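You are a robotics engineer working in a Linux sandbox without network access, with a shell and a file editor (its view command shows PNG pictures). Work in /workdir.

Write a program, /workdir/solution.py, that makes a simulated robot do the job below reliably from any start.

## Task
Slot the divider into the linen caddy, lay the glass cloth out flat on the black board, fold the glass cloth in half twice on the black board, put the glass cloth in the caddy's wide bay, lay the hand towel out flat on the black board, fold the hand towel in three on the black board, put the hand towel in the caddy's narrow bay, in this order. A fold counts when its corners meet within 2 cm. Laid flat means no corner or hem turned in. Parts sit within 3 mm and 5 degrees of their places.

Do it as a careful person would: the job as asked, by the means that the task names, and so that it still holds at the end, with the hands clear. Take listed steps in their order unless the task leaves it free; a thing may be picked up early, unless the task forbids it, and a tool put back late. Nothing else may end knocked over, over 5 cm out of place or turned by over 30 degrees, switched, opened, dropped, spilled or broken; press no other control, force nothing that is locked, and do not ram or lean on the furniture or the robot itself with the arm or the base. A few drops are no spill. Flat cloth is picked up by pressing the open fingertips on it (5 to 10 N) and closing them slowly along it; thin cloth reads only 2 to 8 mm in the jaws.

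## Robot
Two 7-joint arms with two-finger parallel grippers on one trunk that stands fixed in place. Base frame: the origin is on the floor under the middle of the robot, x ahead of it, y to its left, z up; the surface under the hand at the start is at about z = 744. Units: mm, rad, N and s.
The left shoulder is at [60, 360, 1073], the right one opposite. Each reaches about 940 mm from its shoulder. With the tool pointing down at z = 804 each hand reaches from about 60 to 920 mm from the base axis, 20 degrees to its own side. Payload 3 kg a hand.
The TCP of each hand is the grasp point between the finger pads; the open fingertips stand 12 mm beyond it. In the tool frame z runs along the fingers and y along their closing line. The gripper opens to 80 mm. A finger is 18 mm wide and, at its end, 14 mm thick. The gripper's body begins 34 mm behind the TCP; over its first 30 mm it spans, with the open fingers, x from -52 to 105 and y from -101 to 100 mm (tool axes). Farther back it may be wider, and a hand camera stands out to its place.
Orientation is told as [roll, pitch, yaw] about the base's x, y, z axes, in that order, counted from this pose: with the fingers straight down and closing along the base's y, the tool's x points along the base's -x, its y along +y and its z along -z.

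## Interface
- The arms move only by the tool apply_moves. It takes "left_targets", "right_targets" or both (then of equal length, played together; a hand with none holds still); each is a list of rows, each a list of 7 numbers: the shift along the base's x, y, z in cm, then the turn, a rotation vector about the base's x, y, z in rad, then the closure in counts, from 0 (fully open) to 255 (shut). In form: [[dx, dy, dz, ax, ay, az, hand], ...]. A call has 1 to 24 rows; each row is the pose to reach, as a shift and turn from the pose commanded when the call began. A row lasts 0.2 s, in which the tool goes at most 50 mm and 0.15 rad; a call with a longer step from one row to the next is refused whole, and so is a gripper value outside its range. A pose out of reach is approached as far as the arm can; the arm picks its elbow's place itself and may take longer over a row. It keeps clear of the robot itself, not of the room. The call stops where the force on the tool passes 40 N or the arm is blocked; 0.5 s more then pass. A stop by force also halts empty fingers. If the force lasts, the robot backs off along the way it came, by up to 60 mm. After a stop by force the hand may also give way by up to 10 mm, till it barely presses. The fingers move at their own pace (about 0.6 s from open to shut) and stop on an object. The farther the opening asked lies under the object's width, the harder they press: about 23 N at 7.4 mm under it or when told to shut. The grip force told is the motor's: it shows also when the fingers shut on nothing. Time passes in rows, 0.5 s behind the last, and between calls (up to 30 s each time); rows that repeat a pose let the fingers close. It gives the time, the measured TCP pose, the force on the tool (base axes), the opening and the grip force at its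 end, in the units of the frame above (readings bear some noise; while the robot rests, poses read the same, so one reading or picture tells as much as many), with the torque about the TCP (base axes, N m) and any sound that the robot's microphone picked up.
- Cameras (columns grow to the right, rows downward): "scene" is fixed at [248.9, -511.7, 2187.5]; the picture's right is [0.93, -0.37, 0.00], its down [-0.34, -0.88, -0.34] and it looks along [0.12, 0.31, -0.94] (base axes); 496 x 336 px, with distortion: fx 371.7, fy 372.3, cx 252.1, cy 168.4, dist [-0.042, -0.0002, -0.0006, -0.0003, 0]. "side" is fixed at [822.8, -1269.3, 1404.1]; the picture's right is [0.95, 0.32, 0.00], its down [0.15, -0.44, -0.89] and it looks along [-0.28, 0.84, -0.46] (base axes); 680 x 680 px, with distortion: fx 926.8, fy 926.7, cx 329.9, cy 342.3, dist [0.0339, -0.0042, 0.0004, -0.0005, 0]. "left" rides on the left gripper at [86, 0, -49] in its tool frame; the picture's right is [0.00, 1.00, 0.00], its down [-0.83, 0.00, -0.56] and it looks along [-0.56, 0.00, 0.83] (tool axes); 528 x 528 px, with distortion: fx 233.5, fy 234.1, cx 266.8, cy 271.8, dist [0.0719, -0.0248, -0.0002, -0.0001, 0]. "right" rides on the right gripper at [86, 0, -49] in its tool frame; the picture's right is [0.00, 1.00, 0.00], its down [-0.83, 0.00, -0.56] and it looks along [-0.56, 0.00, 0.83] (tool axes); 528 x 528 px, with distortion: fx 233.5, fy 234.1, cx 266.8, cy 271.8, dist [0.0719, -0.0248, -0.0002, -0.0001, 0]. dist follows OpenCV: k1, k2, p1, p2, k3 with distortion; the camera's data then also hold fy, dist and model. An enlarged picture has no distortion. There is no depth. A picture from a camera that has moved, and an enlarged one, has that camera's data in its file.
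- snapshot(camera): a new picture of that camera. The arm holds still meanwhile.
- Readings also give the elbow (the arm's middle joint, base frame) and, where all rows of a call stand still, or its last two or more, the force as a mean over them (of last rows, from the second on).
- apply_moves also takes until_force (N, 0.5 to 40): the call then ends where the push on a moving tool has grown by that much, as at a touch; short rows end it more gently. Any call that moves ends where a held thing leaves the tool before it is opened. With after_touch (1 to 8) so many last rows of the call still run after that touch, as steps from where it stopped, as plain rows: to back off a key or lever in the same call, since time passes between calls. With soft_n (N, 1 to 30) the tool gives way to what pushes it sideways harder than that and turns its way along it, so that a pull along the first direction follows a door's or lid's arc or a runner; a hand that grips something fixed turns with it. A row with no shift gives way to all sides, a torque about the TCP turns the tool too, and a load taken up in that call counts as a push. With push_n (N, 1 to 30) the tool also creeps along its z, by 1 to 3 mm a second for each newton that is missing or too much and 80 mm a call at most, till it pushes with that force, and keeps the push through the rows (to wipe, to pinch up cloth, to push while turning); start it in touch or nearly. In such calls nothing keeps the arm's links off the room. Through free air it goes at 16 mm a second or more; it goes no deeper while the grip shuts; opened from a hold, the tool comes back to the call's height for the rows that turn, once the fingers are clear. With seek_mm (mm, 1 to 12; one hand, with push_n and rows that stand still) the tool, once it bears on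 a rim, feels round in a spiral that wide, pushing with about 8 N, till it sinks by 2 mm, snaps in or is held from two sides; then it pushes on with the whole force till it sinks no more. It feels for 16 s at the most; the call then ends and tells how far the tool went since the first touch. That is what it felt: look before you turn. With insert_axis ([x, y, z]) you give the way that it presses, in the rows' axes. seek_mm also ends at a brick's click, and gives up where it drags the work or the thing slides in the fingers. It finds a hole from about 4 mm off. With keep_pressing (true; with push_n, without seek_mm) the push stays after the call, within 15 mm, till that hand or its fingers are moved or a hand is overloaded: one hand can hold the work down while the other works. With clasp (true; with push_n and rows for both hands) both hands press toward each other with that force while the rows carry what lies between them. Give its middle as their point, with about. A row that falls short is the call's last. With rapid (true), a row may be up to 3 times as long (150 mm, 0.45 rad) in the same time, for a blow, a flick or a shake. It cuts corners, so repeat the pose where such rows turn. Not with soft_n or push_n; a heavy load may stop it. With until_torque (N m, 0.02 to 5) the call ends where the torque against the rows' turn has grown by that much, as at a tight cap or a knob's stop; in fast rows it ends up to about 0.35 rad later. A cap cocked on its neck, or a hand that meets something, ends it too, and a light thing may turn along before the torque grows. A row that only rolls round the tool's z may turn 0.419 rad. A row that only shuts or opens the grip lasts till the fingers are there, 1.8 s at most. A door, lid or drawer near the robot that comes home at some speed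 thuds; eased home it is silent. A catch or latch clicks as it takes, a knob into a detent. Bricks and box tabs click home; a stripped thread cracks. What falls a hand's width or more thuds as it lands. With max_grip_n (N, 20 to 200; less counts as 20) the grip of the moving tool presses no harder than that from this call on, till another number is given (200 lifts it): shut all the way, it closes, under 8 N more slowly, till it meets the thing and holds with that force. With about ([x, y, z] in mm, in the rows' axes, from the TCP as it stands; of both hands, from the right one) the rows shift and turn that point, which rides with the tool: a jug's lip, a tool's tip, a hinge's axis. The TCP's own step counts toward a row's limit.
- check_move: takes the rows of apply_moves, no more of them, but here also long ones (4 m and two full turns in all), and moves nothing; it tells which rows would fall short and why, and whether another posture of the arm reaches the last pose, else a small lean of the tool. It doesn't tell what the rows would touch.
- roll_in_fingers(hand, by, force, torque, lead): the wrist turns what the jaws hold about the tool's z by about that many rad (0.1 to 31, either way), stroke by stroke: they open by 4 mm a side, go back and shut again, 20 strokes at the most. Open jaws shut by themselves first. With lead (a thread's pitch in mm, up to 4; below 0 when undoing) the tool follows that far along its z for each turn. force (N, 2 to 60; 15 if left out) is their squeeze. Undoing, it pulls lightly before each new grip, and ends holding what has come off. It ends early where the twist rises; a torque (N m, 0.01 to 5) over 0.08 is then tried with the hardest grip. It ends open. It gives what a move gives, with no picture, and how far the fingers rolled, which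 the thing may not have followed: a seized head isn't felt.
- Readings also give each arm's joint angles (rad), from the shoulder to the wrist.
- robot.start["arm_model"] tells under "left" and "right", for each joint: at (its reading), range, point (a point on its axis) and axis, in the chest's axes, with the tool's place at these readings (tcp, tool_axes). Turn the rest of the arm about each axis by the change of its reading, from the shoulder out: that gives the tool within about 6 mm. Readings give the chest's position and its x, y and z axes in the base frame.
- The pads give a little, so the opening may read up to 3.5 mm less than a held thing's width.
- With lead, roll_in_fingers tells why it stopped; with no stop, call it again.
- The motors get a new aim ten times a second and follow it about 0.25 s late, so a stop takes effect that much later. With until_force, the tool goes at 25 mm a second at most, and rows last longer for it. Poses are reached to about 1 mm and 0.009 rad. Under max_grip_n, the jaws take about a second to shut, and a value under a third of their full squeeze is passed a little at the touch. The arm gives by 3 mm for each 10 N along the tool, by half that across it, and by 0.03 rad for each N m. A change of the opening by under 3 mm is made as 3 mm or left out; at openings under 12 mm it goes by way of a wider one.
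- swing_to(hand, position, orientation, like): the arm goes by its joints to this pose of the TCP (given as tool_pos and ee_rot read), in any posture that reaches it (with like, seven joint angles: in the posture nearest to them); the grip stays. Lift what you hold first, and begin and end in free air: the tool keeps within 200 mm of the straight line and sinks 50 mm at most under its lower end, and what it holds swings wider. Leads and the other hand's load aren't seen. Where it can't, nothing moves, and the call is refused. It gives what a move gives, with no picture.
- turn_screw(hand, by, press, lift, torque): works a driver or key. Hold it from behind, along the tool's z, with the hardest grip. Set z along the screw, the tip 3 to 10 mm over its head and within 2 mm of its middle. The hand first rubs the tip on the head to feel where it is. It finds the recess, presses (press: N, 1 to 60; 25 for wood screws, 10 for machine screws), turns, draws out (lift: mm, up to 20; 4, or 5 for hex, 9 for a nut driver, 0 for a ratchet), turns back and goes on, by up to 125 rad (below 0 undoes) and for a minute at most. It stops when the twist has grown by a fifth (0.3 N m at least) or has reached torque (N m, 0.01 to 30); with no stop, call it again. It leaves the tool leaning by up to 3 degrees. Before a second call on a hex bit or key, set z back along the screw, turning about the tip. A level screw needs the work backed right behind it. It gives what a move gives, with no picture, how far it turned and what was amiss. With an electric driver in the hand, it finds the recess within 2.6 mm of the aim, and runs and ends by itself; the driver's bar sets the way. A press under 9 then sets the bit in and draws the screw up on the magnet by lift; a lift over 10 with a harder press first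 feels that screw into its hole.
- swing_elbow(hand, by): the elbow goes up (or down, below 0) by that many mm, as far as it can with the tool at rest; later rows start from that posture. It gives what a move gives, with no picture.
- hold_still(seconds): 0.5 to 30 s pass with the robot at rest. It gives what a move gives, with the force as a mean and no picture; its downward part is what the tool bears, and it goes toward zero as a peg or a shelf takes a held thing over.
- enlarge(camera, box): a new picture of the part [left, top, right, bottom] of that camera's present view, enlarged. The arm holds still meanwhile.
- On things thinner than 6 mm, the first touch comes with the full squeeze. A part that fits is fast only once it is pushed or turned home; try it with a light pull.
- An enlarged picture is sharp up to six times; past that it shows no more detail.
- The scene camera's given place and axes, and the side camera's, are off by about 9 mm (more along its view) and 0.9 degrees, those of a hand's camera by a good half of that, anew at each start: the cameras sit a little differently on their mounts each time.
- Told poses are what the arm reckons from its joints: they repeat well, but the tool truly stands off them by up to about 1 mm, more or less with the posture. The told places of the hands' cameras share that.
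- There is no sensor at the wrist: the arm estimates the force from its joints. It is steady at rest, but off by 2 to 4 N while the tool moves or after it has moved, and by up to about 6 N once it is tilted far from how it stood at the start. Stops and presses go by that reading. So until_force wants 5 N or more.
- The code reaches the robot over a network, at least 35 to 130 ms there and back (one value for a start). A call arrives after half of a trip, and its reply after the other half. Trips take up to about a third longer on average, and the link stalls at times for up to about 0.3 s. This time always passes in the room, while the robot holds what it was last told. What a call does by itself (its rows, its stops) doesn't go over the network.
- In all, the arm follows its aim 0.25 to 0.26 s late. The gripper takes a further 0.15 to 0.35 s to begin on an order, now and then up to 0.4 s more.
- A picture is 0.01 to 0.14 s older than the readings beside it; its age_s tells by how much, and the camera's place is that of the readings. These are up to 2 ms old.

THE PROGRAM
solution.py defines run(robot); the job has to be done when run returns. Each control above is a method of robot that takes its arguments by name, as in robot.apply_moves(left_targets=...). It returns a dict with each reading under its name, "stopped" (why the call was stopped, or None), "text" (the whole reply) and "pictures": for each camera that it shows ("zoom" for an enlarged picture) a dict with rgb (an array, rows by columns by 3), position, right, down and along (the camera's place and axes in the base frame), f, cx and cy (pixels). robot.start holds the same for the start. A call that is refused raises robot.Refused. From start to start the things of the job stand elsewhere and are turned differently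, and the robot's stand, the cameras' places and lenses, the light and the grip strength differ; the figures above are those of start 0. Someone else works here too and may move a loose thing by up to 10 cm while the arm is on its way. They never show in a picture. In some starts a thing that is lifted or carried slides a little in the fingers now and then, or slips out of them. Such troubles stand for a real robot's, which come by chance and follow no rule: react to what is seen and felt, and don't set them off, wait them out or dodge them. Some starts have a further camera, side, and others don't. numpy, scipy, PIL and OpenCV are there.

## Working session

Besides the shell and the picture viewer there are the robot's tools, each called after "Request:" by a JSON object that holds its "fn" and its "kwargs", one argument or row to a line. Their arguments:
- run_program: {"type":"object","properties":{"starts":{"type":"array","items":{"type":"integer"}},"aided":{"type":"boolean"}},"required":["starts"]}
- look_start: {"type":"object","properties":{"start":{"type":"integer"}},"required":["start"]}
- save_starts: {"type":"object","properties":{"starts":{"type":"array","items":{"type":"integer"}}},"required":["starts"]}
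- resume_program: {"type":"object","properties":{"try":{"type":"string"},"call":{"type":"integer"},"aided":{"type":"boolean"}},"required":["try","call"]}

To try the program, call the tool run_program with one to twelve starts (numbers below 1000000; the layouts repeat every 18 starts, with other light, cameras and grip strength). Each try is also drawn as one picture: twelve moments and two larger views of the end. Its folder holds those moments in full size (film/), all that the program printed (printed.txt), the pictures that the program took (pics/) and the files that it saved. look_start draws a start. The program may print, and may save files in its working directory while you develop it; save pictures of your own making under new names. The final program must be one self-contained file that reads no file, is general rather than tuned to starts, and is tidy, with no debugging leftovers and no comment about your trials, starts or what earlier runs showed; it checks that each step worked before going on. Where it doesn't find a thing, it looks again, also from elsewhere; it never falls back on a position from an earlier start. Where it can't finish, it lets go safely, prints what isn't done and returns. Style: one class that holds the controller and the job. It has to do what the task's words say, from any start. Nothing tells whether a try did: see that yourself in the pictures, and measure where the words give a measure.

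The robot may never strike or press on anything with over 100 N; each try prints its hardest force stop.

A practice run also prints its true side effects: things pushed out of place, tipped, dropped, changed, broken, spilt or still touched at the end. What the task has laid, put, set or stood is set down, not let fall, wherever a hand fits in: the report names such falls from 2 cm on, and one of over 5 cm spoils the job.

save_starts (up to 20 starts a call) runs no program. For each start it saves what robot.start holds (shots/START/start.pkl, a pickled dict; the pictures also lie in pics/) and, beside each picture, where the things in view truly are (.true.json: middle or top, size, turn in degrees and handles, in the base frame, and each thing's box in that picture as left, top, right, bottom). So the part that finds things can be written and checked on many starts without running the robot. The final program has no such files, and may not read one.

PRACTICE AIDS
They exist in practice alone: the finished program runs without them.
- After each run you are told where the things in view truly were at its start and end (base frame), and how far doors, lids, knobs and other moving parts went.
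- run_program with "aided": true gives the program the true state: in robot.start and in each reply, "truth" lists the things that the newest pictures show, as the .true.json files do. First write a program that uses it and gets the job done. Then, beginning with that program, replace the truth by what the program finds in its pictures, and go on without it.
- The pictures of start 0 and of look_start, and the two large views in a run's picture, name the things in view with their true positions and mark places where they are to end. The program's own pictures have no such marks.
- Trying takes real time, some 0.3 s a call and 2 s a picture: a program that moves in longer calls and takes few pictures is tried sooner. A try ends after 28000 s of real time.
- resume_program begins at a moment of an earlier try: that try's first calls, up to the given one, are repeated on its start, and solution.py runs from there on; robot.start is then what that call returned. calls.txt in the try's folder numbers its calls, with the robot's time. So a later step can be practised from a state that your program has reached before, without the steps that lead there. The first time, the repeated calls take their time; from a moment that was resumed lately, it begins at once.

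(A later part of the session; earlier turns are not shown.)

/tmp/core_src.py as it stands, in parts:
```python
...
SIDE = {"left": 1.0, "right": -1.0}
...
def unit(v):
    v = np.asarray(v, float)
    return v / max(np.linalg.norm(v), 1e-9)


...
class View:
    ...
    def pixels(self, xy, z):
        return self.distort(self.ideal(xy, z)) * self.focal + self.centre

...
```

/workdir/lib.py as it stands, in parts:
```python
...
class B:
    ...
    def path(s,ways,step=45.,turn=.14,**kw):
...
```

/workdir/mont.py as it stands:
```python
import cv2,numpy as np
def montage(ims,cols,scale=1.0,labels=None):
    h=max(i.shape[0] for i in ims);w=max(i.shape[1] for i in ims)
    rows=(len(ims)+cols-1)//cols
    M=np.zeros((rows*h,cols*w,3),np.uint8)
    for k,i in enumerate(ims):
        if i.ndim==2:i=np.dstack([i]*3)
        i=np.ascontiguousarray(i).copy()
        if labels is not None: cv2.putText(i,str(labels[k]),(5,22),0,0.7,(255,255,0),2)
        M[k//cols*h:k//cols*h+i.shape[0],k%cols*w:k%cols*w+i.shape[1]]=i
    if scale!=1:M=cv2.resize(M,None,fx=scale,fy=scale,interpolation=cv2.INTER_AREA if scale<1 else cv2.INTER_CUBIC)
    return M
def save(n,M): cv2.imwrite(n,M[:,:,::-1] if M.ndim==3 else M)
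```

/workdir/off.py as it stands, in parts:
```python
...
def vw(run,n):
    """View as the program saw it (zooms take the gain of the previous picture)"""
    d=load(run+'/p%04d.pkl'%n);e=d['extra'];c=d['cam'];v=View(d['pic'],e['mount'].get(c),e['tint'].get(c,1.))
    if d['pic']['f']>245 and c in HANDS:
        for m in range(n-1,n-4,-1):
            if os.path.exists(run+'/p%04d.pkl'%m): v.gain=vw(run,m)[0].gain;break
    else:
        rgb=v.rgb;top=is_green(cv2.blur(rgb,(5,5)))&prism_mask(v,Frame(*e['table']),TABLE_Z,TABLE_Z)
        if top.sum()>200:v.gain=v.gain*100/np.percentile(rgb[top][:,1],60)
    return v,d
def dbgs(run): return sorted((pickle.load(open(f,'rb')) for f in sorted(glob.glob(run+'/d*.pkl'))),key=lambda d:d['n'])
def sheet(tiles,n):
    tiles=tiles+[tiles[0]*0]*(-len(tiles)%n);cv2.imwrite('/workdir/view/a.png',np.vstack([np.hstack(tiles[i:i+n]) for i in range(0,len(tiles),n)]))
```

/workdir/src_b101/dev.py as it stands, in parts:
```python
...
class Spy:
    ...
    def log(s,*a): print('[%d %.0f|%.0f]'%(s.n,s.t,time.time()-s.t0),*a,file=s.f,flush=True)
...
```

View /workdir/view/a.png

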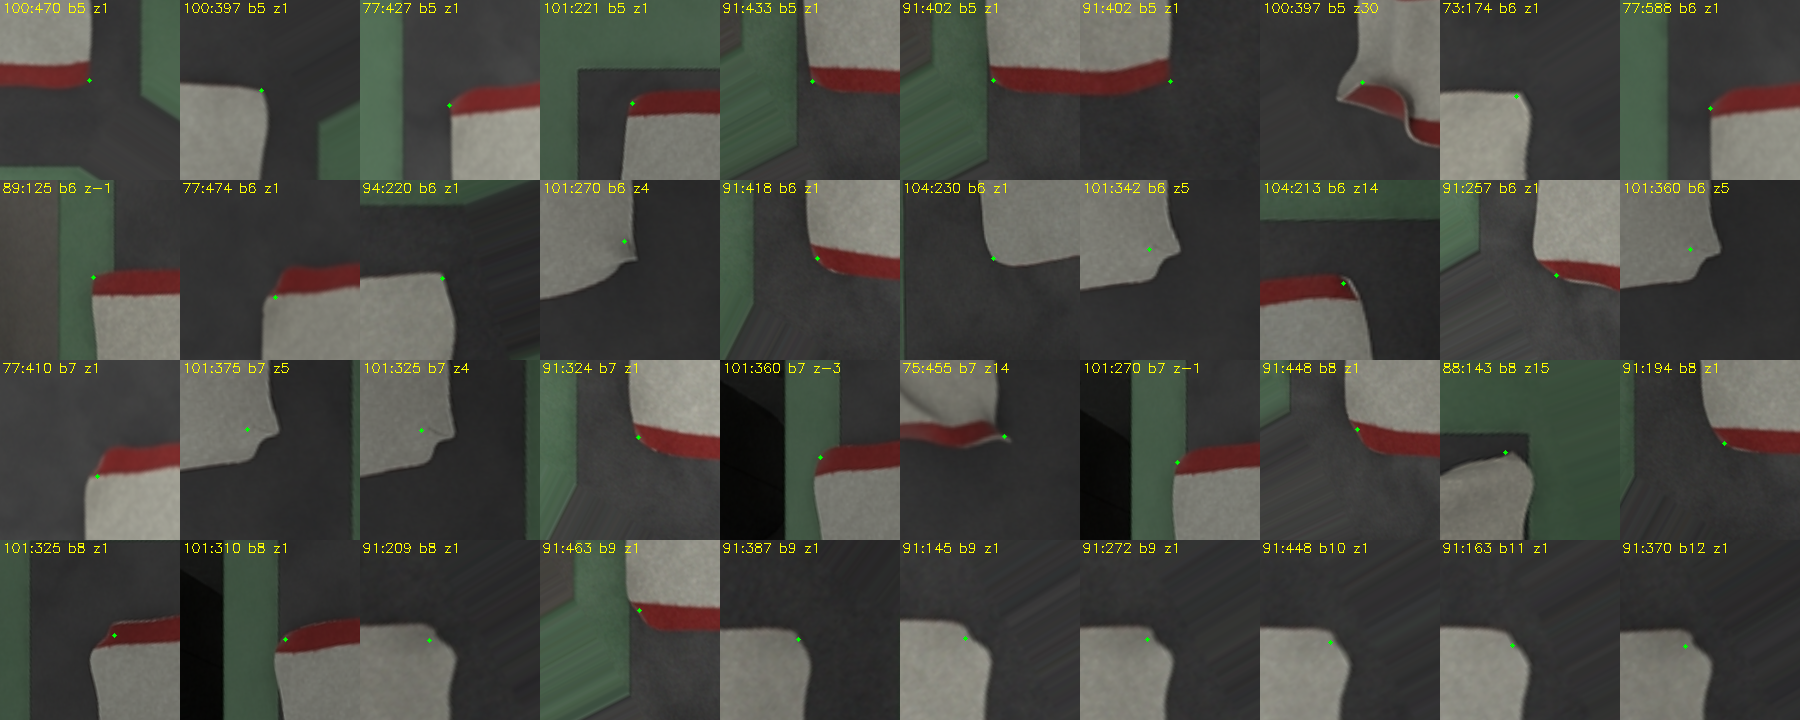

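```bash
cd /workdir && cat > a1.py <<'E'
import re,glob,numpy as np,json
R={}
for run in sorted(glob.glob('runs/101_*')+glob.glob('runs/099_*')):
    last=None;fl=False
    for l in open(run+'/log.txt'):
        m=re.search(r'laid Frame\(middle=array\(\[(.*?)\]\), yaw=np.float64\((.*?)\), size=array\(\[(.*?)\]',l)
        if m: last=np.array(eval(m[1])),float(m[2]),np.array(eval(m[3]));n0=int(l[1:].split()[0])
        m=re.search(r'DBG look \{\} (\[\[.*\]\]) ([\d.]+)',l)
        if m and last is not None:
            C=np.array(json.loads(m[1]))[:,:2];a=np.array([np.cos(last[1]),np.sin(last[1])]);x=np.sort((C-last[0])@a)
            if float(m[2])>.93: R.setdefault((int(last[2][0]),'away' if a[0]>0 else 'toward'),[]).append((x[:2].mean()+last[2][0]/2,x[2:].mean()-last[2][0]/2))
            last=None
for k,v in R.items(): print(k,len(v),np.round(np.percentile(v,[10,50,90],axis=0).T).tolist())
E
python3 a1.py; for p in 92:80 99:91 99:107 104:101 106:148 94:121 101:293 106:173 94:211; do s=${p%:*}; n=${p#*:}; echo "== $p"; grep -E "^# ($((n-1))|$n) " runs/101_start$s/texts.txt | cut -c1-230; grep -A19 "^# $n " runs/101_start$s/texts.txt | grep -E 'tool_pos|_force:|width|ee_rot' | grep -v finger| tr '\n' ' '; echo; done
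```

```text
(427, 'away') 43 [[-21.0, -13.0, -0.0], [-23.0, -20.0, -2.0]]
(354, 'away') 7 [[-20.0, 9.0, 31.0], [-22.0, 7.0, 25.0]]
(309, 'toward') 4 [[-19.0, -14.0, -5.0], [-18.0, -16.0, -12.0]]
(427, 'toward') 49 [[-18.0, -10.0, 5.0], [-23.0, -16.0, -12.0]]
(354, 'toward') 4 [[-20.0, -19.0, -18.0], [-25.0, -22.0, -20.0]]
(244, 'away') 3 [[10.0, 11.0, 51.0], [11.0, 12.0, 45.0]]
(309, 'away') 1 [[14.0, 14.0, 14.0], [-1.0, -1.0, -1.0]]
(244, 'toward') 1 [[-21.0, -21.0, -21.0], [-22.0, -22.0, -22.0]]
== 92:80
# 79 apply_moves {'rapid': True, 'left_targets': (7, [-13.69, -3.49, -37.06, -0.22, -0.3, -0.52, 143.0]), 'right_targets': (7, [26.71, 40.73, -25.28, -0.27, 0.26, 1.58, 6.0])} 
# 80 apply_moves {'left_targets': (3, [0.14, 0.12, -6.17, 0.0, 0.0, 0.0, 143.0]), 'right_targets': (3, [0.06, -0.29, -6.3, 0.01, 0.0, -0.0, 6.0])} 
left_tool_pos: [476.0, 1.4, 808.2] left_ee_rot: [0.063, -0.159, -1.052] left_force: [1.7, -0.4, -2.6] left_width: 34.8 right_tool_pos: [621.3, -226.1, 807.2] right_ee_rot: [0.009, 0.344, 1.604] right_force: [1.3, 1.0, -0.3] right_width: 79.9 
== 99:91
# 90 apply_moves {'push_n': 7.5, 'left_targets': (3, [0.0, 0.0, 0.0, 0.02, -0.04, 0.0, 112.0])} 
# 91 apply_moves {'push_n': 7.5, 'left_targets': (4, [0.0, 0.0, 0.0, -0.01, 0.02, -0.0, 255.0]), 'right_targets': (4, [0.0, 0.0, 0.0, 0.0, 0.0, 0.0, 255.0])} 
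left_tool_pos: [586.6, -182.0, 760.2] left_ee_rot: [0.035, 0.011, 2.079] left_force: [0.9, -1.1, -1.3] left_width: 2.4 right_tool_pos: [762.8, -465.1, 756.4] right_ee_rot: [0.0, 0.0, -0.737] right_force: [-0.1, -0.8, 1.5] right_width: 11.9 
== 99:107
# 106 apply_moves {'push_n': 7.5, 'left_targets': (7, [0.0, 0.0, 0.0, 0.0, 0.0, 0.0, 83.0]), 'right_targets': (7, [0.0, 0.0, 0.0, 0.0, 0.0, 0.0, 7.0])} 
# 107 apply_moves {'right_targets': (4, [-0.0, 0.0, 0.29, 0.0, 0.0, 0.0, 255.0])} 
left_tool_pos: [576.9, -32.3, 756.3] left_ee_rot: [0.014, -0.003, -2.323] left_force: [-0.2, -0.4, 1.6] left_width: 53.7 right_tool_pos: [816.5, -246.9, 756.2] right_ee_rot: [0.0, -0.002, -0.263] right_force: [-1.2, -1.8, 1.9] right_width: 42.2 
== 104:101
# 100 apply_moves {'push_n': 7.5, 'left_targets': (3, [0.0, 0.0, 0.0, 0.04, -0.0, -0.0, 143.0])} 
# 101 apply_moves {'right_targets': (4, [-0.0, -0.0, 0.31, 0.0, 0.0, 0.0, 255.0])} 
left_tool_pos: [456.2, -224.0, 756.6] left_ee_rot: [0.03, -0.002, 3.08] left_force: [-1.2, 1.3, -0.2] left_width: 35.3 right_tool_pos: [773.4, -522.5, 758.2] right_ee_rot: [0.004, 0.0, -0.176] right_force: [-0.1, -2.8, 0.1] right_width: 21.6 
== 106:148
# 147 apply_moves {'push_n': 7.5, 'right_targets': (3, [0.0, 0.0, 0.0, 0.02, 0.04, -0.0, 143.0])} 
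# 148 apply_moves {'left_targets': (4, [-0.0, 0.0, 0.28, 0.0, 0.0, 0.0, 255.0])} 
left_tool_pos: [527.6, 85.9, 752.5] left_ee_rot: [0.0, -0.002, -1.623] left_force: [0.1, 2.3, 1.1] left_width: 21.8 right_tool_pos: [398.4, -154.0, 757.8] right_ee_rot: [-0.026, 0.0, 1.145] right_force: [1.2, 0.5, 0.1] right_width: 34.8 
== 94:121
# 120 apply_moves {'left_targets': (1, [-0.0, -0.0, 3.26, -0.0, -0.0, 0.0, 255.0]), 'right_targets': (1, [-0.01, 0.03, 3.11, 0.0, 0.0, 0.0, 255.0])} 
# 121 apply_moves {'left_targets': (20, [53.66, 10.4, 39.31, -0.31, -0.73, -0.11, 255.0]), 'right_targets': (20, [50.71, 9.41, 39.52, 0.29, -0.43, -0.05, 255.0])} 
left_tool_pos: [844.2, -26.9, 1178.3] left_ee_rot: [0.64, -0.354, -1.588] left_force: [0.6, -1.0, -1.8] left_width: 2.6 right_tool_pos: [876.3, -315.1, 1181.2] right_ee_rot: [0.433, 0.0, -1.508] right_force: [-0.7, 1.9, -0.9] right_width: 1.9 
== 101:293
# 292 apply_moves {'left_targets': (19, [-50.77, -6.7, 39.81, 0.04, 0.44, -0.04, 255.0]), 'right_targets': (19, [-51.73, -6.76, 39.78, 0.01, -0.02, -0.03, 255.0])} 
# 293 apply_moves {'left_targets': (22, [47.75, 2.65, -42.29, -0.21, -0.34, -0.0, 255.0]), 'right_targets': (22, [48.1, 2.42, -42.24, -0.0, 0.0, -0.0, 255.0])} 
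left_tool_pos: [776.2, -92.1, 760.8] left_ee_rot: [0.201, 0.318, -3.121] left_force: [1.0, -1.5, 1.4] left_width: 1.9 right_tool_pos: [795.0, -367.5, 762.7] right_ee_rot: [0.007, 0.003, 1.782] right_force: [3.2, -0.1, 3.2] right_width: 2.0 
== 106:173
# 172 apply_moves {'left_targets': (1, [-0.0, 0.0, 3.19, 0.0, -0.0, -0.0, 255.0]), 'right_targets': (1, [-0.01, 0.0, 3.79, -0.0, -0.0, 0.0, 255.0])} 
# 173 apply_moves {'left_targets': (20, [47.82, 0.82, 39.45, -0.43, -0.63, 0.18, 255.0]), 'right_targets': (20, [53.61, 0.88, 38.88, -0.03, -0.42, 0.19, 255.0])} 
left_tool_pos: [830.7, -64.0, 1178.7] left_ee_rot: [0.63, -0.41, -1.569] left_force: [2.0, -1.3, -1.3] left_width: 2.0 right_tool_pos: [875.5, -352.2, 1180.0] right_ee_rot: [0.419, -0.033, -1.457] right_force: [-24.8, -4.6, 0.5] right_width: 1.8 
== 94:211
# 210 apply_moves {'left_targets': (1, [-0.01, 0.0, 3.32, 0.0, -0.0, -0.0, 255.0]), 'right_targets': (1, [-0.0, 0.0, 3.22, 0.0, -0.0, -0.0, 255.0])} 
# 211 apply_moves {'left_targets': (20, [46.89, 0.36, 39.07, -0.44, -0.66, 0.23, 255.0]), 'right_targets': (20, [54.07, -0.09, 39.59, -0.04, -0.46, 0.23, 255.0])} 
left_tool_pos: [849.7, -33.2, 1179.6] left_ee_rot: [0.693, -0.354, -1.637] left_force: [-0.3, -1.8, -0.4] left_width: 1.9 right_tool_pos: [878.2, -330.9, 1183.1] right_ee_rot: [0.445, -0.064, -1.402] right_force: [-5.8, -2.5, -2.5] right_width: 1.9 
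```

```bash
cd /workdir; rm -f view/a.png; python3 rv.py '101*' measured 'name=="g" and prev=="smoothed"' 6 190 0.85; python3 f3.py '101*' 'name=="h"' | cut -c1-200; cat f3.py
```

```text
20
02 395 h 2 way -3.1 lean [53. 54.] w [2.6, 3.2] seen [ nan  nan  nan   2. -15.   8.] top [nan nan nan nan nan nan]
     l [143  9  5]>[141 10  5]>[141 10  5] | [-105  19  96]>[-9 3 37]>[ 2 7 14]
     r [130 14  3]>[130 14  3]>[130 14  3] | [-104  -3  90]>[-13 11 31]>[ 6 7 16]
02 427 h 3 way 0.1 lean [54. 54.] w [2.6, 2.6] seen [10.  1.  9.  0. -2. 10.] top [-6.  8.  6.  3. -6. nan]
     l [-111  3  14]>[-98  2 22]>[-101  2  20] | [-118  7 110]>[-10 12 43]>[-6 14 25]
     r [-109  16  9]>[-103  17  11]>[-104  17  11] | [-109  12 111]>[-9 8 43]>[-2 13 21]
06 400 h 2 way -3.0 lean [54. 53.] w [3.0, 2.8] seen [ 5. nan nan  9.  4. 12.] top [nan nan nan nan nan nan]
     l [127 15  8]>[127 15  8]>[127 15  8] | [-107  7  99]>[-8 7 39]>[ 6 12 13]
     r [132 15  3]>[132 15  3]>[131 16  3] | [-113  12 103]>[-7 9 42]>[ 9 12 15]
06 430 h 3 way 0.1 lean [36. 53.] w [2.2, 4.2] seen [ 4.  0. 17.  5. -2.  9.] top [ 2.  8. 13.  5. -4. 10.]
     l [-116  10  12]>[-93 10 24]>[-108  10  21] | [-110  5 110]>[-13  5 44]>[-9 10 15]
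     r [-115  10  15]>[-88 10 23]>[-108  9  20] | [-112  13  96]>[-16 14 34]>[-15 15 29]
92 417 h 2 way -3.1 lean [54. 54.] w [2.9, 2.6] seen [ 1. 23. 17. 17. 20.  4.] top [nan nan nan nan nan nan]
     l [129  5  3]>[129  5  3]>[129  5  3] | [-106  -2 100]>[-8 11 40]>[ 3 13 20]
     r [129 24  4]>[127 24  4]>[127 24  4] | [-122  21  98]>[-9 9 38]>[12 7 11]
92 447 h 3 way 0.0 lean [54. 53.] w [3.1, 3.6] seen [  2.   4. -12.   7.  -0.  16.] top [13.  6.  9. -7. -6.  6.]
     l [-106  21  13]>[-87 25 22]>[-95 27 12] | [-107  5  94]>[-18  7 32]>[-4 14 29]
     r [-122  -0  12]>[-95 -5 24]>[-99 -7 25] | [-112  9 105]>[-9 7 43]>[-6 6 19]
97 302 h 2 way 0.1 lean [53. 53.] w [2.8, 3.0] seen [ 15. -10.  10.   7. -20.  15.] top [nan nan nan nan nan nan]
     l [134 22  3]>[133 23  3]>[133 23  3] | [-118  21 100]>[-8 11 40]>[ 8 13 13]
     r [124 13  3]>[124 13  3]>[124 13  3] | [-107  -2  89]>[-13 10 32]>[ 3 10 20]
97 331 h 3 way -3.1 lean [53. 54.] w [2.8, 2.8] seen [ 5.  4. 18. -1. -1.  6.] top [-1.  8. 12.  4. -6. nan]
     l [-115  3  12]>[-103  3  22]>[-109  3  17] | [-112  10 109]>[-10 13 42]>[-10 15 24]
     r [-110  14  9]>[-104  15  9]>[-106  15  9] | [-105  9 109]>[-9 7 42]>[-3 10 20]
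from off import *
np.set_printoptions(precision=0,suppress=True,linewidth=220)
# every fold: true corners against the goals (ahead, aside(out), z) at up / top / landed
for run in sorted(glob.glob('runs/'+sys.argv[1])):
    D=dbgs(run)
    for i,d in enumerate(D):
        if d['tag']!='fold down':continue
        ups=[e for e in D if e['tag']=='fold up' and d['n']-6<e['n']<d['n']];top=[e for e in D if e['tag']=='fold top' and e['n']==d['n']];la=[e for e in D if e['tag']=='landed' and d['n']<e['n']<d['n']+8]
        me=[e for e in D if e['tag']=='measured' and d['n']<e['n']<d['n']+22]
        if not(ups and la):continue
        name=d['truth']['name'][0];layers=me[0]['layers'] if me else 0
        if not eval(sys.argv[2]):continue
        way=d['way'];G=d['goals'];ac=unit((G['left']-G['right'])[:2])
        print(run[-2:],d['n'],name,layers,'way %.1f'%angle_of(way),'lean',np.round([np.linalg.norm(l)*100 for l in d['lean']]),'w',[round(w,1) for w in d['w']],'seen',np.array(ups[-1]['seen']).ravel(),'top',np.array(top[0]['seen']).ravel() if top else '')
        for h in HANDS:
            L=lambda e:np.c_[(np.array(e['truth']['own_corners'])[:,:2]-G[h][:2])@np.array([way,ac*SIDE[h]]).T,np.array(e['truth']['own_corners'])[:,2]-744]
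            l=L(la[0]);k=np.where(np.abs(l[:,1])<90)[0];u=L(ups[-1]);k=k[np.argsort(u[k,2])]
            if len(k):print('    ',h[0],' | '.join('%s>%s>%s'%(u[j],L(d)[j],l[j]) for j in k).replace('.','').replace('  ',' '))
```

View /workdir/view/a.png

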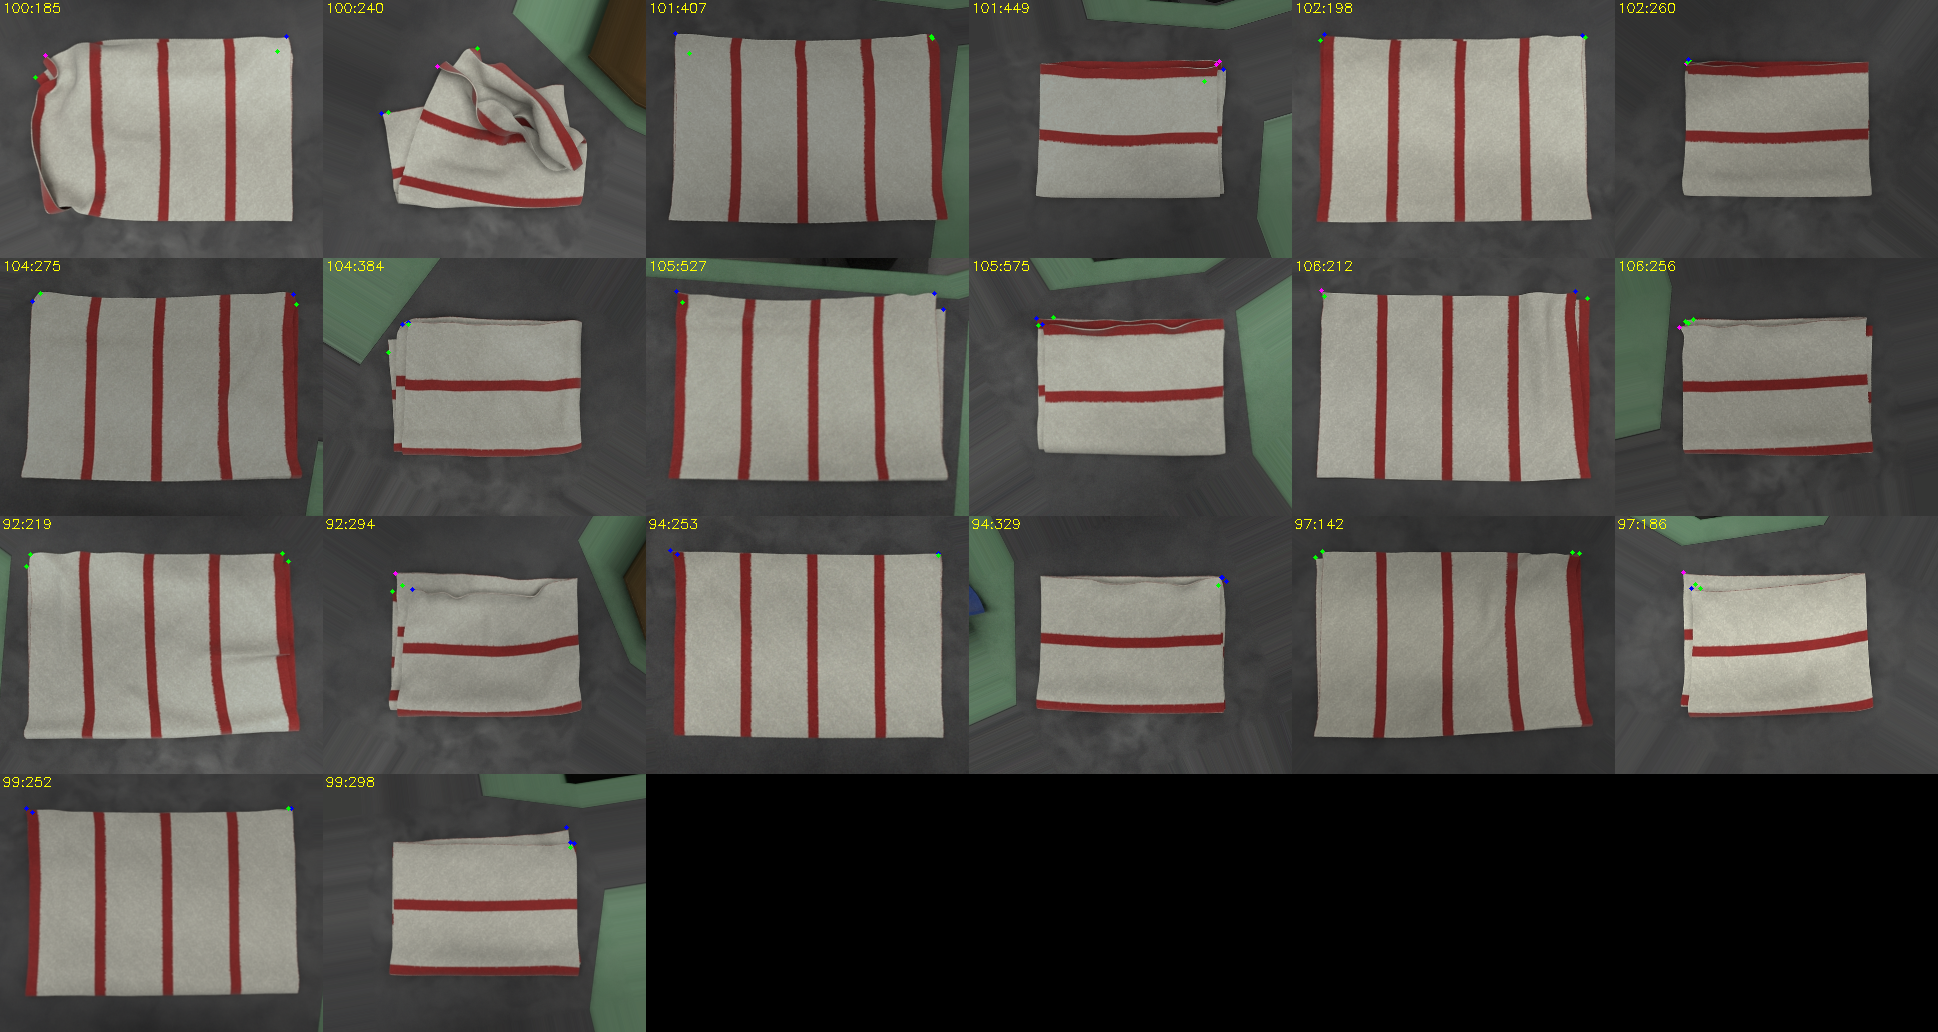

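```bash
cd /workdir && cat > f5.py <<'E'
from off import *
np.set_printoptions(precision=0,suppress=True,linewidth=220)
for run in sorted(glob.glob('runs/'+sys.argv[1])):
    D=dbgs(run)
    for i,d in enumerate(D):
        if d['tag']!='fold down' or d['truth']['name'][0]!='g':continue
        me=[e for e in D if e['tag']=='measured' and d['n']<e['n']<d['n']+22]
        if not me or me[0]['layers']!=4:continue
        pre=[e for e in D if e['tag']=='measured' and e['n']<d['n']][-1];beh=[e for e in D if e['tag']=='behind' and e['n']<d['n']]
        S=[pre,beh[-1]]+[[e for e in D if e['tag']==t and d['n']-6<e['n']<d['n']+18][0] for t in('fold up','fold down','landed','smoothed')]
        way=d['way'];G=d['goals'];ac=unit((G['left']-G['right'])[:2]);h=beh[-1]['hand']
        L=lambda e:np.c_[(np.array(e['truth']['own_corners'])[:,:2]-G[h][:2])@np.array([way,ac*SIDE[h]]).T,np.array(e['truth']['own_corners'])[:,2]-744]
        o=np.argsort(L(S[-1])[:,2]+.2*L(S[2])[:,2]);P=(me[0]['outline']-G[h][:2])@np.array([way,ac*SIDE[h]]).T;near=P[np.abs(P[:,1])<8]
        print(run[-3:],h,'tries',len(beh),'w',np.round(d['w'],1).tolist(),'outline',near[:,0].min().round(),near[:,0].max().round())
        for j in o: print('    ',' > '.join('%4d %3d %3d'%tuple(L(e)[j]) for e in S))
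E
python3 f5.py '101*'
```

```text
100 left tries 1 w [5.0, 2.5] outline -88.0 29.0
       33  21   1 >   21  23   1 >   22  24   1 >   24  24   1 >   27  29   1 >   21  36   1
       36  28  10 >   20  33  10 >   20  33  10 >   23  35   9 >   25  33  13 >   17  40  12
     -255  23  19 > -214  12  74 > -121  11 122 >  -17  13  55 >   90 -81   1 >   99 -68   1
     -269  12   1 > -210  12  47 > -118  10  94 >  -18  13  29 >   74 -29  16 >   65 -25  31
101 left tries 1 w [3.4, 3.7] outline -137.0 22.0
        9  18   1 >   -2   5   1 >   -2   5   1 >    1   5   1 >    1   5   1 >   -1   5   1
       22  40  12 >   10  26  12 >   11  26  12 >   14  26  12 >   14  25  12 >   12  26   8
     -278  15   1 > -237  14  49 > -142  21 114 >  -17  17  29 >    7  12  30 >   15  15  19
     -275  17   1 > -237  13  51 > -143  20 116 >  -16  15  33 >    5  12  25 >   18  18  22
102 left tries 1 w [5.1, 5.1] outline -134.0 23.0
       43  23   1 >   24  25   1 >   24  25   1 >   25  26   1 >   25  26   1 >   24  25   1
       40  24   4 >   23  27   4 >   23  27   4 >   23  27   4 >   23  26   3 >   22  26   2
     -269  23  13 > -230  14  66 > -134  12 128 >  -15  13  49 >   22  21  14 >   24  24   9
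     -271  22   1 > -223  21  47 > -127  19 110 >  -20  20  28 >    8  22  24 >   17  23  19
104 left tries 3 w [3.4, 4.6] outline -132.0 27.0
       -5  35   1 >  -15  41   1 >  -16  40   1 >  -11  40   1 >  -10  40   1 >  -15  40   1
       38   5   3 >   16  17   4 >   16  17   4 >   18  18   4 >   19  17   4 >   20  15   1
     -273  24   7 > -221  18  59 > -122  12 117 >   -9  13  38 >   11  19  22 >   20  14  10
     -267  35   1 > -221  19  57 > -122  12 115 >  -11  14  37 >   14  21  15 >   16  19  13
105 right tries 1 w [5.1, 3.8] outline -129.0 27.0
       38  18   4 >   23  12   3 >   23  12   3 >   29  12   3 >   29  12   2 >   29   9   1
       29  36   3 >   13  30   3 >   13  30   3 >   20  30   3 >   20  30   4 >   21  27   2
     -276  22  13 > -241  19  51 > -149  22 116 >  -25  23  37 >   21  28  20 >   27  27  11
     -272  15   1 > -230  12  59 > -137  14 124 >  -11  15  38 >   11  22  12 >   19  20  11
106 left tries 1 w [4.0, 4.5] outline -132.0 25.0
       38  19   1 >   23  20   1 >   23  20   1 >   24  19   1 >   25  19   1 >   24  18   1
       23  26   6 >   10  26   7 >   11  26   7 >   16  25   9 >   20  25   2 >   20  23   2
     -272  27  14 > -216  22  78 > -118  19 142 >    2  22  50 >   22  28   2 >   22  27   2
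     -274  24   1 > -226  23  52 > -129  22 116 >  -18  23  33 >    6  29  19 >   11  29  17
t92 left tries 1 w [3.4, 3.6] outline -132.0 34.0
       37  34   1 >   23  20   1 >   23  20   1 >   21  21   1 >   21  21   1 >   21  18   1
       31  43   2 >   16  30   2 >   16  29   2 >   13  29   2 >   13  32   2 >   13  29   2
     -264  18   4 > -219  15  59 > -127  18 117 >  -12   4  38 >   13   8  11 >   15   5   7
     -271  36   1 > -221  35  47 > -127  37 104 >  -16  26  30 >   29  26  15 >   32  23  14
t94 right tries 2 w [4.8, 4.1] outline -135.0 24.0
       28  26   5 >   15  19   5 >   15  18   5 >   15  19   5 >   15  19   1 >   16  19   1
       31  31  15 >   17  24  14 >   18  24  14 >   18  24  14 >   20  26   6 >   20  27   4
     -275  16  20 > -237  15  58 > -138  19 115 >  -21  18  43 >   23  18  17 >   25  21   3
     -261  16  14 > -226  18  53 > -126  22 110 >  -15  20  32 >   11  21  17 >   22  19  13
t97 right tries 1 w [5.0, 2.8] outline -127.0 37.0
       45  16   1 >   24  19   1 >   24  19   1 >   27  20   1 >   27  21   1 >   27  15   1
       38  18   2 >   15  22   2 >   15  23   2 >   18  22   3 >   14  27   2 >   22   9   2
     -271  36   1 > -221  24  58 > -123  19 124 >  -12  15  37 >   15  17  23 >   21  17  10
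     -264  43   1 > -225  37  63 > -127  30 129 >  -11  27  44 >   35  26  23 >   39  25  14
t99 left tries 1 w [4.8, 3.7] outline -124.0 42.0
       22  31   7 >    8  24   7 >   13  25   7 >   18  24   7 >   27  27   4 >   28  26   2
       28  36  10 >   14  30  10 >   20  30  10 >   25  29  11 >   33  31   6 >   33  31   4
     -278   6   1 > -233  -3  59 > -139   5 125 >  -12  13  37 >   32  22  10 >   34  26   5
     -277   3  10 > -234  -2  65 > -141   7 131 >   -9  17  43 >   46  18  18 >   48  18  13
```

```bash
cd /workdir && grep FOLD_PULL src_b99/a_head.py | cut -c1-60; python3 f4.py '099*' | cut -c1-150; python3 f4.py '101*' | cut -c1-150; python3 f3.py '101*' 'name=="g" and layers==2' | cut -c1-150
```

```text
FOLD_PULL = {2: 22.0, 3: 8.0, 4: 3.0}   # how far ahead of a
099_72 | low 211 top 217 sum 428 e   6 z  1  4 | low 210 top 208 sum 418 e  -2 z  1 11 | prof [220. 217. 221. 219. 219.]
099_73 | low 195 top 218 sum 414 e  23 z  1  4 | low 200 top 220 sum 420 e  19 z  5  3 | prof [223. 222. 223. 224. 223.]
099_75 | low 209 top 217 sum 426 e   9 z  1  5 | low 212 top 215 sum 427 e   4 z  1  9 | prof [217. 215. 217. 217. 217.]
099_75 | low 194 top 195 sum 390 e   1 z  1 16 | low 215 top 217 sum 432 e   3 z  1 14 | prof [207. 213. 218. 220. 223.]
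099_76 | low 203 top 221 sum 424 e  18 z  4  6 | low 204 top 225 sum 429 e  21 z  4  4 | prof [219. 217. 218. 218. 221.]
099_78 | low 209 top 218 sum 428 e   9 z  1 18 | low 203 top 221 sum 423 e  18 z  2  5 | prof [220. 217. 217. 217. 218.]
099_80 | low 200 top 224 sum 424 e  24 z  1  5 | low 202 top 212 sum 413 e  10 z  1  4 | prof [223. 221. 219. 217. 217.]
099_82 | low 160 top 227 sum 387 e  67 z  1  1 | low 214 top 218 sum 433 e   4 z  1  8 | prof [225. 222. 218. 217. 217.]
099_86 | low 211 top 213 sum 424 e   2 z  1  7 | low 206 top 213 sum 419 e   7 z  8 23 | prof [214. 217. 218. 215. 216.]
099_87 | low 205 top 225 sum 430 e  19 z  1  2 | low 202 top 218 sum 420 e  16 z  2  5 | prof [215. 216. 219. 222. 224.]
099_88 | low 204 top 208 sum 411 e   4 z  1  6 | low 215 top 216 sum 431 e   2 z  1  8 | prof [211. 218. 218. 216. 217.]
099_89 | low 212 top 212 sum 425 e   0 z  1  3 | low 189 top 218 sum 406 e  29 z  1  3 | prof [221. 218. 216. 215. 215.]
101_100 | low 161 top 183 sum 344 e  22 z  1 16 | low 201 top 218 sum 418 e  17 z  1  4 | prof [217. 215. 215. 213. 195.]
101_101 | low 215 top 216 sum 432 e   1 z  1  1 | low 197 top 217 sum 414 e  20 z  1 12 | prof [218. 216. 216. 215. 218.]
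101_102 | low 215 top 220 sum 435 e   5 z  1  7 | low 217 top 219 sum 436 e   1 z  1  4 | prof [218. 216. 216. 216. 218.]
101_104 | low 206 top 218 sum 423 e  12 z  1  3 | low 207 top 218 sum 424 e  11 z  7  1 | prof [219. 219. 218. 215. 218.]
101_105 | low 209 top 219 sum 428 e   9 z  2 12 | low 200 top 219 sum 419 e  19 z  3  3 | prof [220. 217. 214. 214. 218.]
101_106 | low 214 top 216 sum 430 e   3 z  1 14 | low 215 top 222 sum 437 e   7 z  1  5 | prof [221. 220. 218. 217. 217.]
101_92 | low 203 top 211 sum 414 e   8 z  1  2 | low 202 top 217 sum 420 e  15 z  1  1 | prof [211. 215. 217. 220. 219.]
101_94 | low 214 top 214 sum 428 e  -1 z  2 13 | low 212 top 215 sum 427 e   3 z  5 13 | prof [216. 216. 217. 217. 216.]
101_97 | low 203 top 206 sum 409 e   2 z  1  2 | low 214 top 220 sum 434 e   7 z  1  1 | prof [205. 212. 217. 218. 219.]
101_99 | low 218 top 216 sum 434 e  -2 z  1 10 | low 215 top 219 sum 434 e   4 z  7 10 | prof [216. 215. 215. 216. 219.]
00 172 g 2 way 0.1 lean [54. 54.] w [2.2, 2.0] seen [-10.  -8. -12.  -2.  -1.  13.] top [-10.   4. -14.  -9.   5. -37.]
     l [-23 21  1]>[-24 22  1]>[-22 23  1] | [-197  -3 206]>[ -6 -13 40]>[-3 -1 16]
     r [-17  0  1]>[-9 2 1]>[-8 1 1] | [-203  -9 193]>[-13 -0 27]>[ 8 6 13]
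01 392 g 2 way -3.1 lean [54. 54.] w [1.9, 1.5] seen [-11.  25.   6.  -3.  26.  15.] top [-28.   3. -28.  -9.  11.  20.]
     l [-3 12 3]>[17 9 2]>[18 8 1] | [-196 -16 190]>[-14  4 25]>[11 7 3]
     r [-11 -1  4]>[-23  1  3]>[-22  1  3] | [-204  23 192]>[-14  3 27]>[-2 15 7]
02 185 g 2 way 0.0 lean [54. 54.] w [1.6, 2.2] seen [ -5. -15.  27. -12. -22.   8.] top [ -3.   4.  17.  -4.  -3. -28.]
     l [-2 17 1]>[-5 19 1]>[-5 20 1] | [-201  17 201]>[-9 2 35]>[-3 10 21]
     r [-0 17 1]>[14 15 1]>[14 15 1] | [-194  2 202]>[-8 15 36]>[-11 13 15]
04 261 g 2 way -3.0 lean [54. 54.] w [1.9, 1.9] seen [-12.  -1.  13. -14.   9.  11.] top [ 3. -5. 16. -1.  5. 17.]
     l [-6 7 1]>[2 9 1]>[3 9 1] | [-196  6 189]>[-15 10 25]>[ 7 7 11]
     r [-4 11 8]>[-3 12 8]>[-3 12 8] | [-192  4 185]>[-16 -3 25]>[4 1 1]
05 513 g 2 way -3.0 lean [54. 54.] w [1.9, 1.9] seen [12.  9. 29. 30. 23. 35.] top [ -8. -11.  11.  -7.   6.  24.]
     l [-11 13 11]>[-7 14 11]>[-7 18 6] | [-214  10 191]>[-10 12 32]>[ 7 8 19]
     r [-8 5 7]>[-3 5 6]>[-2 5 2] | [-233  10 202]>[-5 7 40]>[ 7 7 12]
06 198 g 2 way -3.0 lean [54. 53.] w [2.0, 2.0] seen [ 17. -10.  26.   1. -19.  18.] top [ -7.   6.  10.  -1.  -2. -23.]
     l [-6 17 8]>[-6 18 7]>[-5 18 5] | [-224  15 190]>[-15 12 26]>[-13  3 24]
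     r [-5 17 4]>[-1 16 4]>[-1 17 1] | [-209  10 199]>[-10 13 32]>[ 1 14 15]
92 206 g 2 way 0.1 lean [55. 50.] w [1.9, 1.9] seen [-5. 27. 13.  7. 25. 33.] top [-2.  1.  5. -2.  1. -3.]
     l [-5 14 1]>[-3 14 1]>[-3 15 1] | [-197 -10 186]>[-13  7 28]>[13 6 3]
     r [ 0 12 1]>[-1 14 1]>[-1 14 1] | [-208  25 196]>[-9 6 36]>[7 9 4]
94 239 g 2 way -3.1 lean [54. 54.] w [1.9, 1.9] seen [ 0. -4. 24. -4.  4. 20.] top [ -3.  -4. -24.  -3.   5. -32.]
     l [-4 7 5]>[ 0 10 5]>[ 0 10 2] | [-209  4 204]>[-6 6 37]>[ 1 4 13]
     r [-5 11 10]>[-0 10 10]>[1 9 7] | [-205  19 204]>[-7 15 37]>[ 3 14 18]
97 127 g 2 way -3.1 lean [54. 54.] w [2.6, 1.8] seen [ 0. 27. 12. 16. 13. 26.] top [ 1.  7. 15.  0. -7. 19.]
     l [-4 20 1]>[-1 20 1]>[-0 20 1] | [-205  4 190]>[-14 13 27]>[-2 16 6]
     r [-1 19 2]>[-1 20 2]>[-1 20 1] | [-221  15 199]>[-8 7 36]>[ 6 12 1]
99 238 g 2 way -3.0 lean [54. 54.] w [1.7, 1.7] seen [ 2.  3. 25.  3.  8. 25.] top [  2.  -1.  -6. -14.   2. -30.]
     l [-1 8 1]>[1 8 1]>[1 8 1] | [-207  3 199]>[-9 7 36]>[-1 7 11]
     r [-6 4 10]>[-6 4 10]>[-6 4 10] | [-208  18 197]>[-10 14 32]>[ 0 14 16]
```

```bash
cd /workdir && grep -H -B2 'DBG peeled' runs/101_*/log.txt | grep -E 'peeled|pinched' | sed -E 's/runs.101_start//; s/.log.txt.//; s/np.float64//g; s/([0-9]\.[0-9])[0-9]+/\1/g; s/np.True_,//; s/, .pic.: array.*\}//' | cut -c1-170; rm -f view/a.png; python3 - <<'E'
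from off import *
tiles=[]
for run in sorted(glob.glob('runs/101_*')):
    for d in dbgs(run):
        if d['tag']=='peeled' and os.path.exists(run+'/p%04d.pkl'%d['n']):
            v,p=vw(run,d['n']);im=np.clip(v.rgb,0,255).astype(np.uint8)[:,:,::-1].copy()
            for c in np.array(d['truth']['own_corners']):
                q=v.pixels(c[None,:2],c[2])[0];cv2.circle(im,(int(q[0]),int(q[1])),3,(0,255,0),-1)
            im=im[100:500,64:464].copy();cv2.putText(im,run[14:]+' w%.1f'%d['w'],(2,14),0,.5,(0,255,255),1);tiles.append(im)
sheet(tiles,5)
E
```

```text
101[455 815|2402] pinched [('right', True, (3.6), 8.8, 24.2, (8.1))]
101[457 816|2410] DBG peeled {'w': 8.3 [[421, -120, 817], [441, -135, 789], [438, -112, 792], [424, -114, 804]] 0.2
102[267 456|1363] pinched [('right', True, (3.4), 9.6, 19.0, (7.1))]
102[269 457|1371] DBG peeled {'w': 9.0 [[667, 41, 805], [665, 48, 790], [665, 45, 792], [669, 41, 796]] 0.2
102[448 756|2284] pinched [('right', True, (9.0), 13.4, 19.9, (8.2))]
102[450 757|2292] DBG peeled {'w': 10.6 [[603, 79, 821], [625, -128, 765], [522, -138, 756], [523, 66, 819]] 0.2
104[390 669|1844] pinched [('right', True, (4.5), 6.0, 14.4, (7.9))]
104[392 671|1853] DBG peeled {'w': 5.3 [[588, -187, 780], [605, -182, 805], [613, -180, 816], [602, -180, 768]] 0.2
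105[581 845|2445] pinched [('right', True, (3.5), 9.0, 21.6, (9.6))]
105[583 846|2453] DBG peeled {'w': 8.0 [[419, -213, 806], [410, -218, 790], [422, -226, 792], [412, -219, 799]] 0.2
106[262 461|1444] pinched [('right', True, (3.4), 7.5, 16.5, (7.9))]
106[264 462|1451] DBG peeled {'w': 7.2 [[649, -117, 810], [649, -120, 813], [639, -111, 823], [642, -91, 803]] 0.2
106[451 796|2461] pinched [('right', True, (9.9), 13.0, 25.7, (10.8))]
106[453 797|2470] DBG peeled {'w': 12.0 [[681, -323, 821], [673, -115, 760], [575, -120, 763], [614, -324, 813]] 0.2
92[300 478|1365] pinched [('right', True, (3.2), 4.6, 33.1, (7.1))]
92[302 479|1372] DBG peeled {'w': 4.6 [[610, -5, 796], [614, -10, 834], [614, 4, 848], [614, 18, 790]] 0.2
92[318 503|1446] pinched [('right', True, (3.3), 6.2, 17.1, (7.6))]
92[320 504|1454] DBG peeled {'w': 6.2 [[616, 4, 805], [607, 4, 844], [605, 25, 812], [617, 13, 799]] 0.1
92[468 750|2216] pinched [('right', True, (8.2), 8.6, 17.0, (8.2))]
92[470 751|2222] DBG peeled {'w': 8.2 [[592, -64, 819], [609, 144, 770], [515, 156, 755], [519, -49, 819]] 0.3
94[335 564|1602] pinched [('right', True, (3.8), 8.1, 20.0, (8.2))]
94[337 565|1609] DBG peeled {'w': 7.4 [[644, -226, 792], [657, -216, 796], [657, -222, 806], [648, -216, 797]] 0.2
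97[192 315|939] pinched [('right', True, (2.9), 11.2, 22.4, (8.2))]
97[194 316|947] DBG peeled {'w': 5.6 [[441, -78, 809], [418, -79, 823], [426, -51, 840], [437, -86, 782]] 0.2
97[353 575|1707] pinched [('right', True, (8.8), 14.6, 22.0, (7.7))]
97[355 577|1714] DBG peeled {'w': 12.2 [[624, -104, 754], [609, 104, 817], [531, 108, 824], [521, -100, 763]] 0.2
99[304 526|1580] pinched [('right', True, (3.2), 7.8, 37.5, (8.1))]
99[306 527|1588] DBG peeled {'w': 7.8 [[388, -150, 798], [361, -154, 806], [376, -155, 801], [391, -161, 802]] 0.2
```

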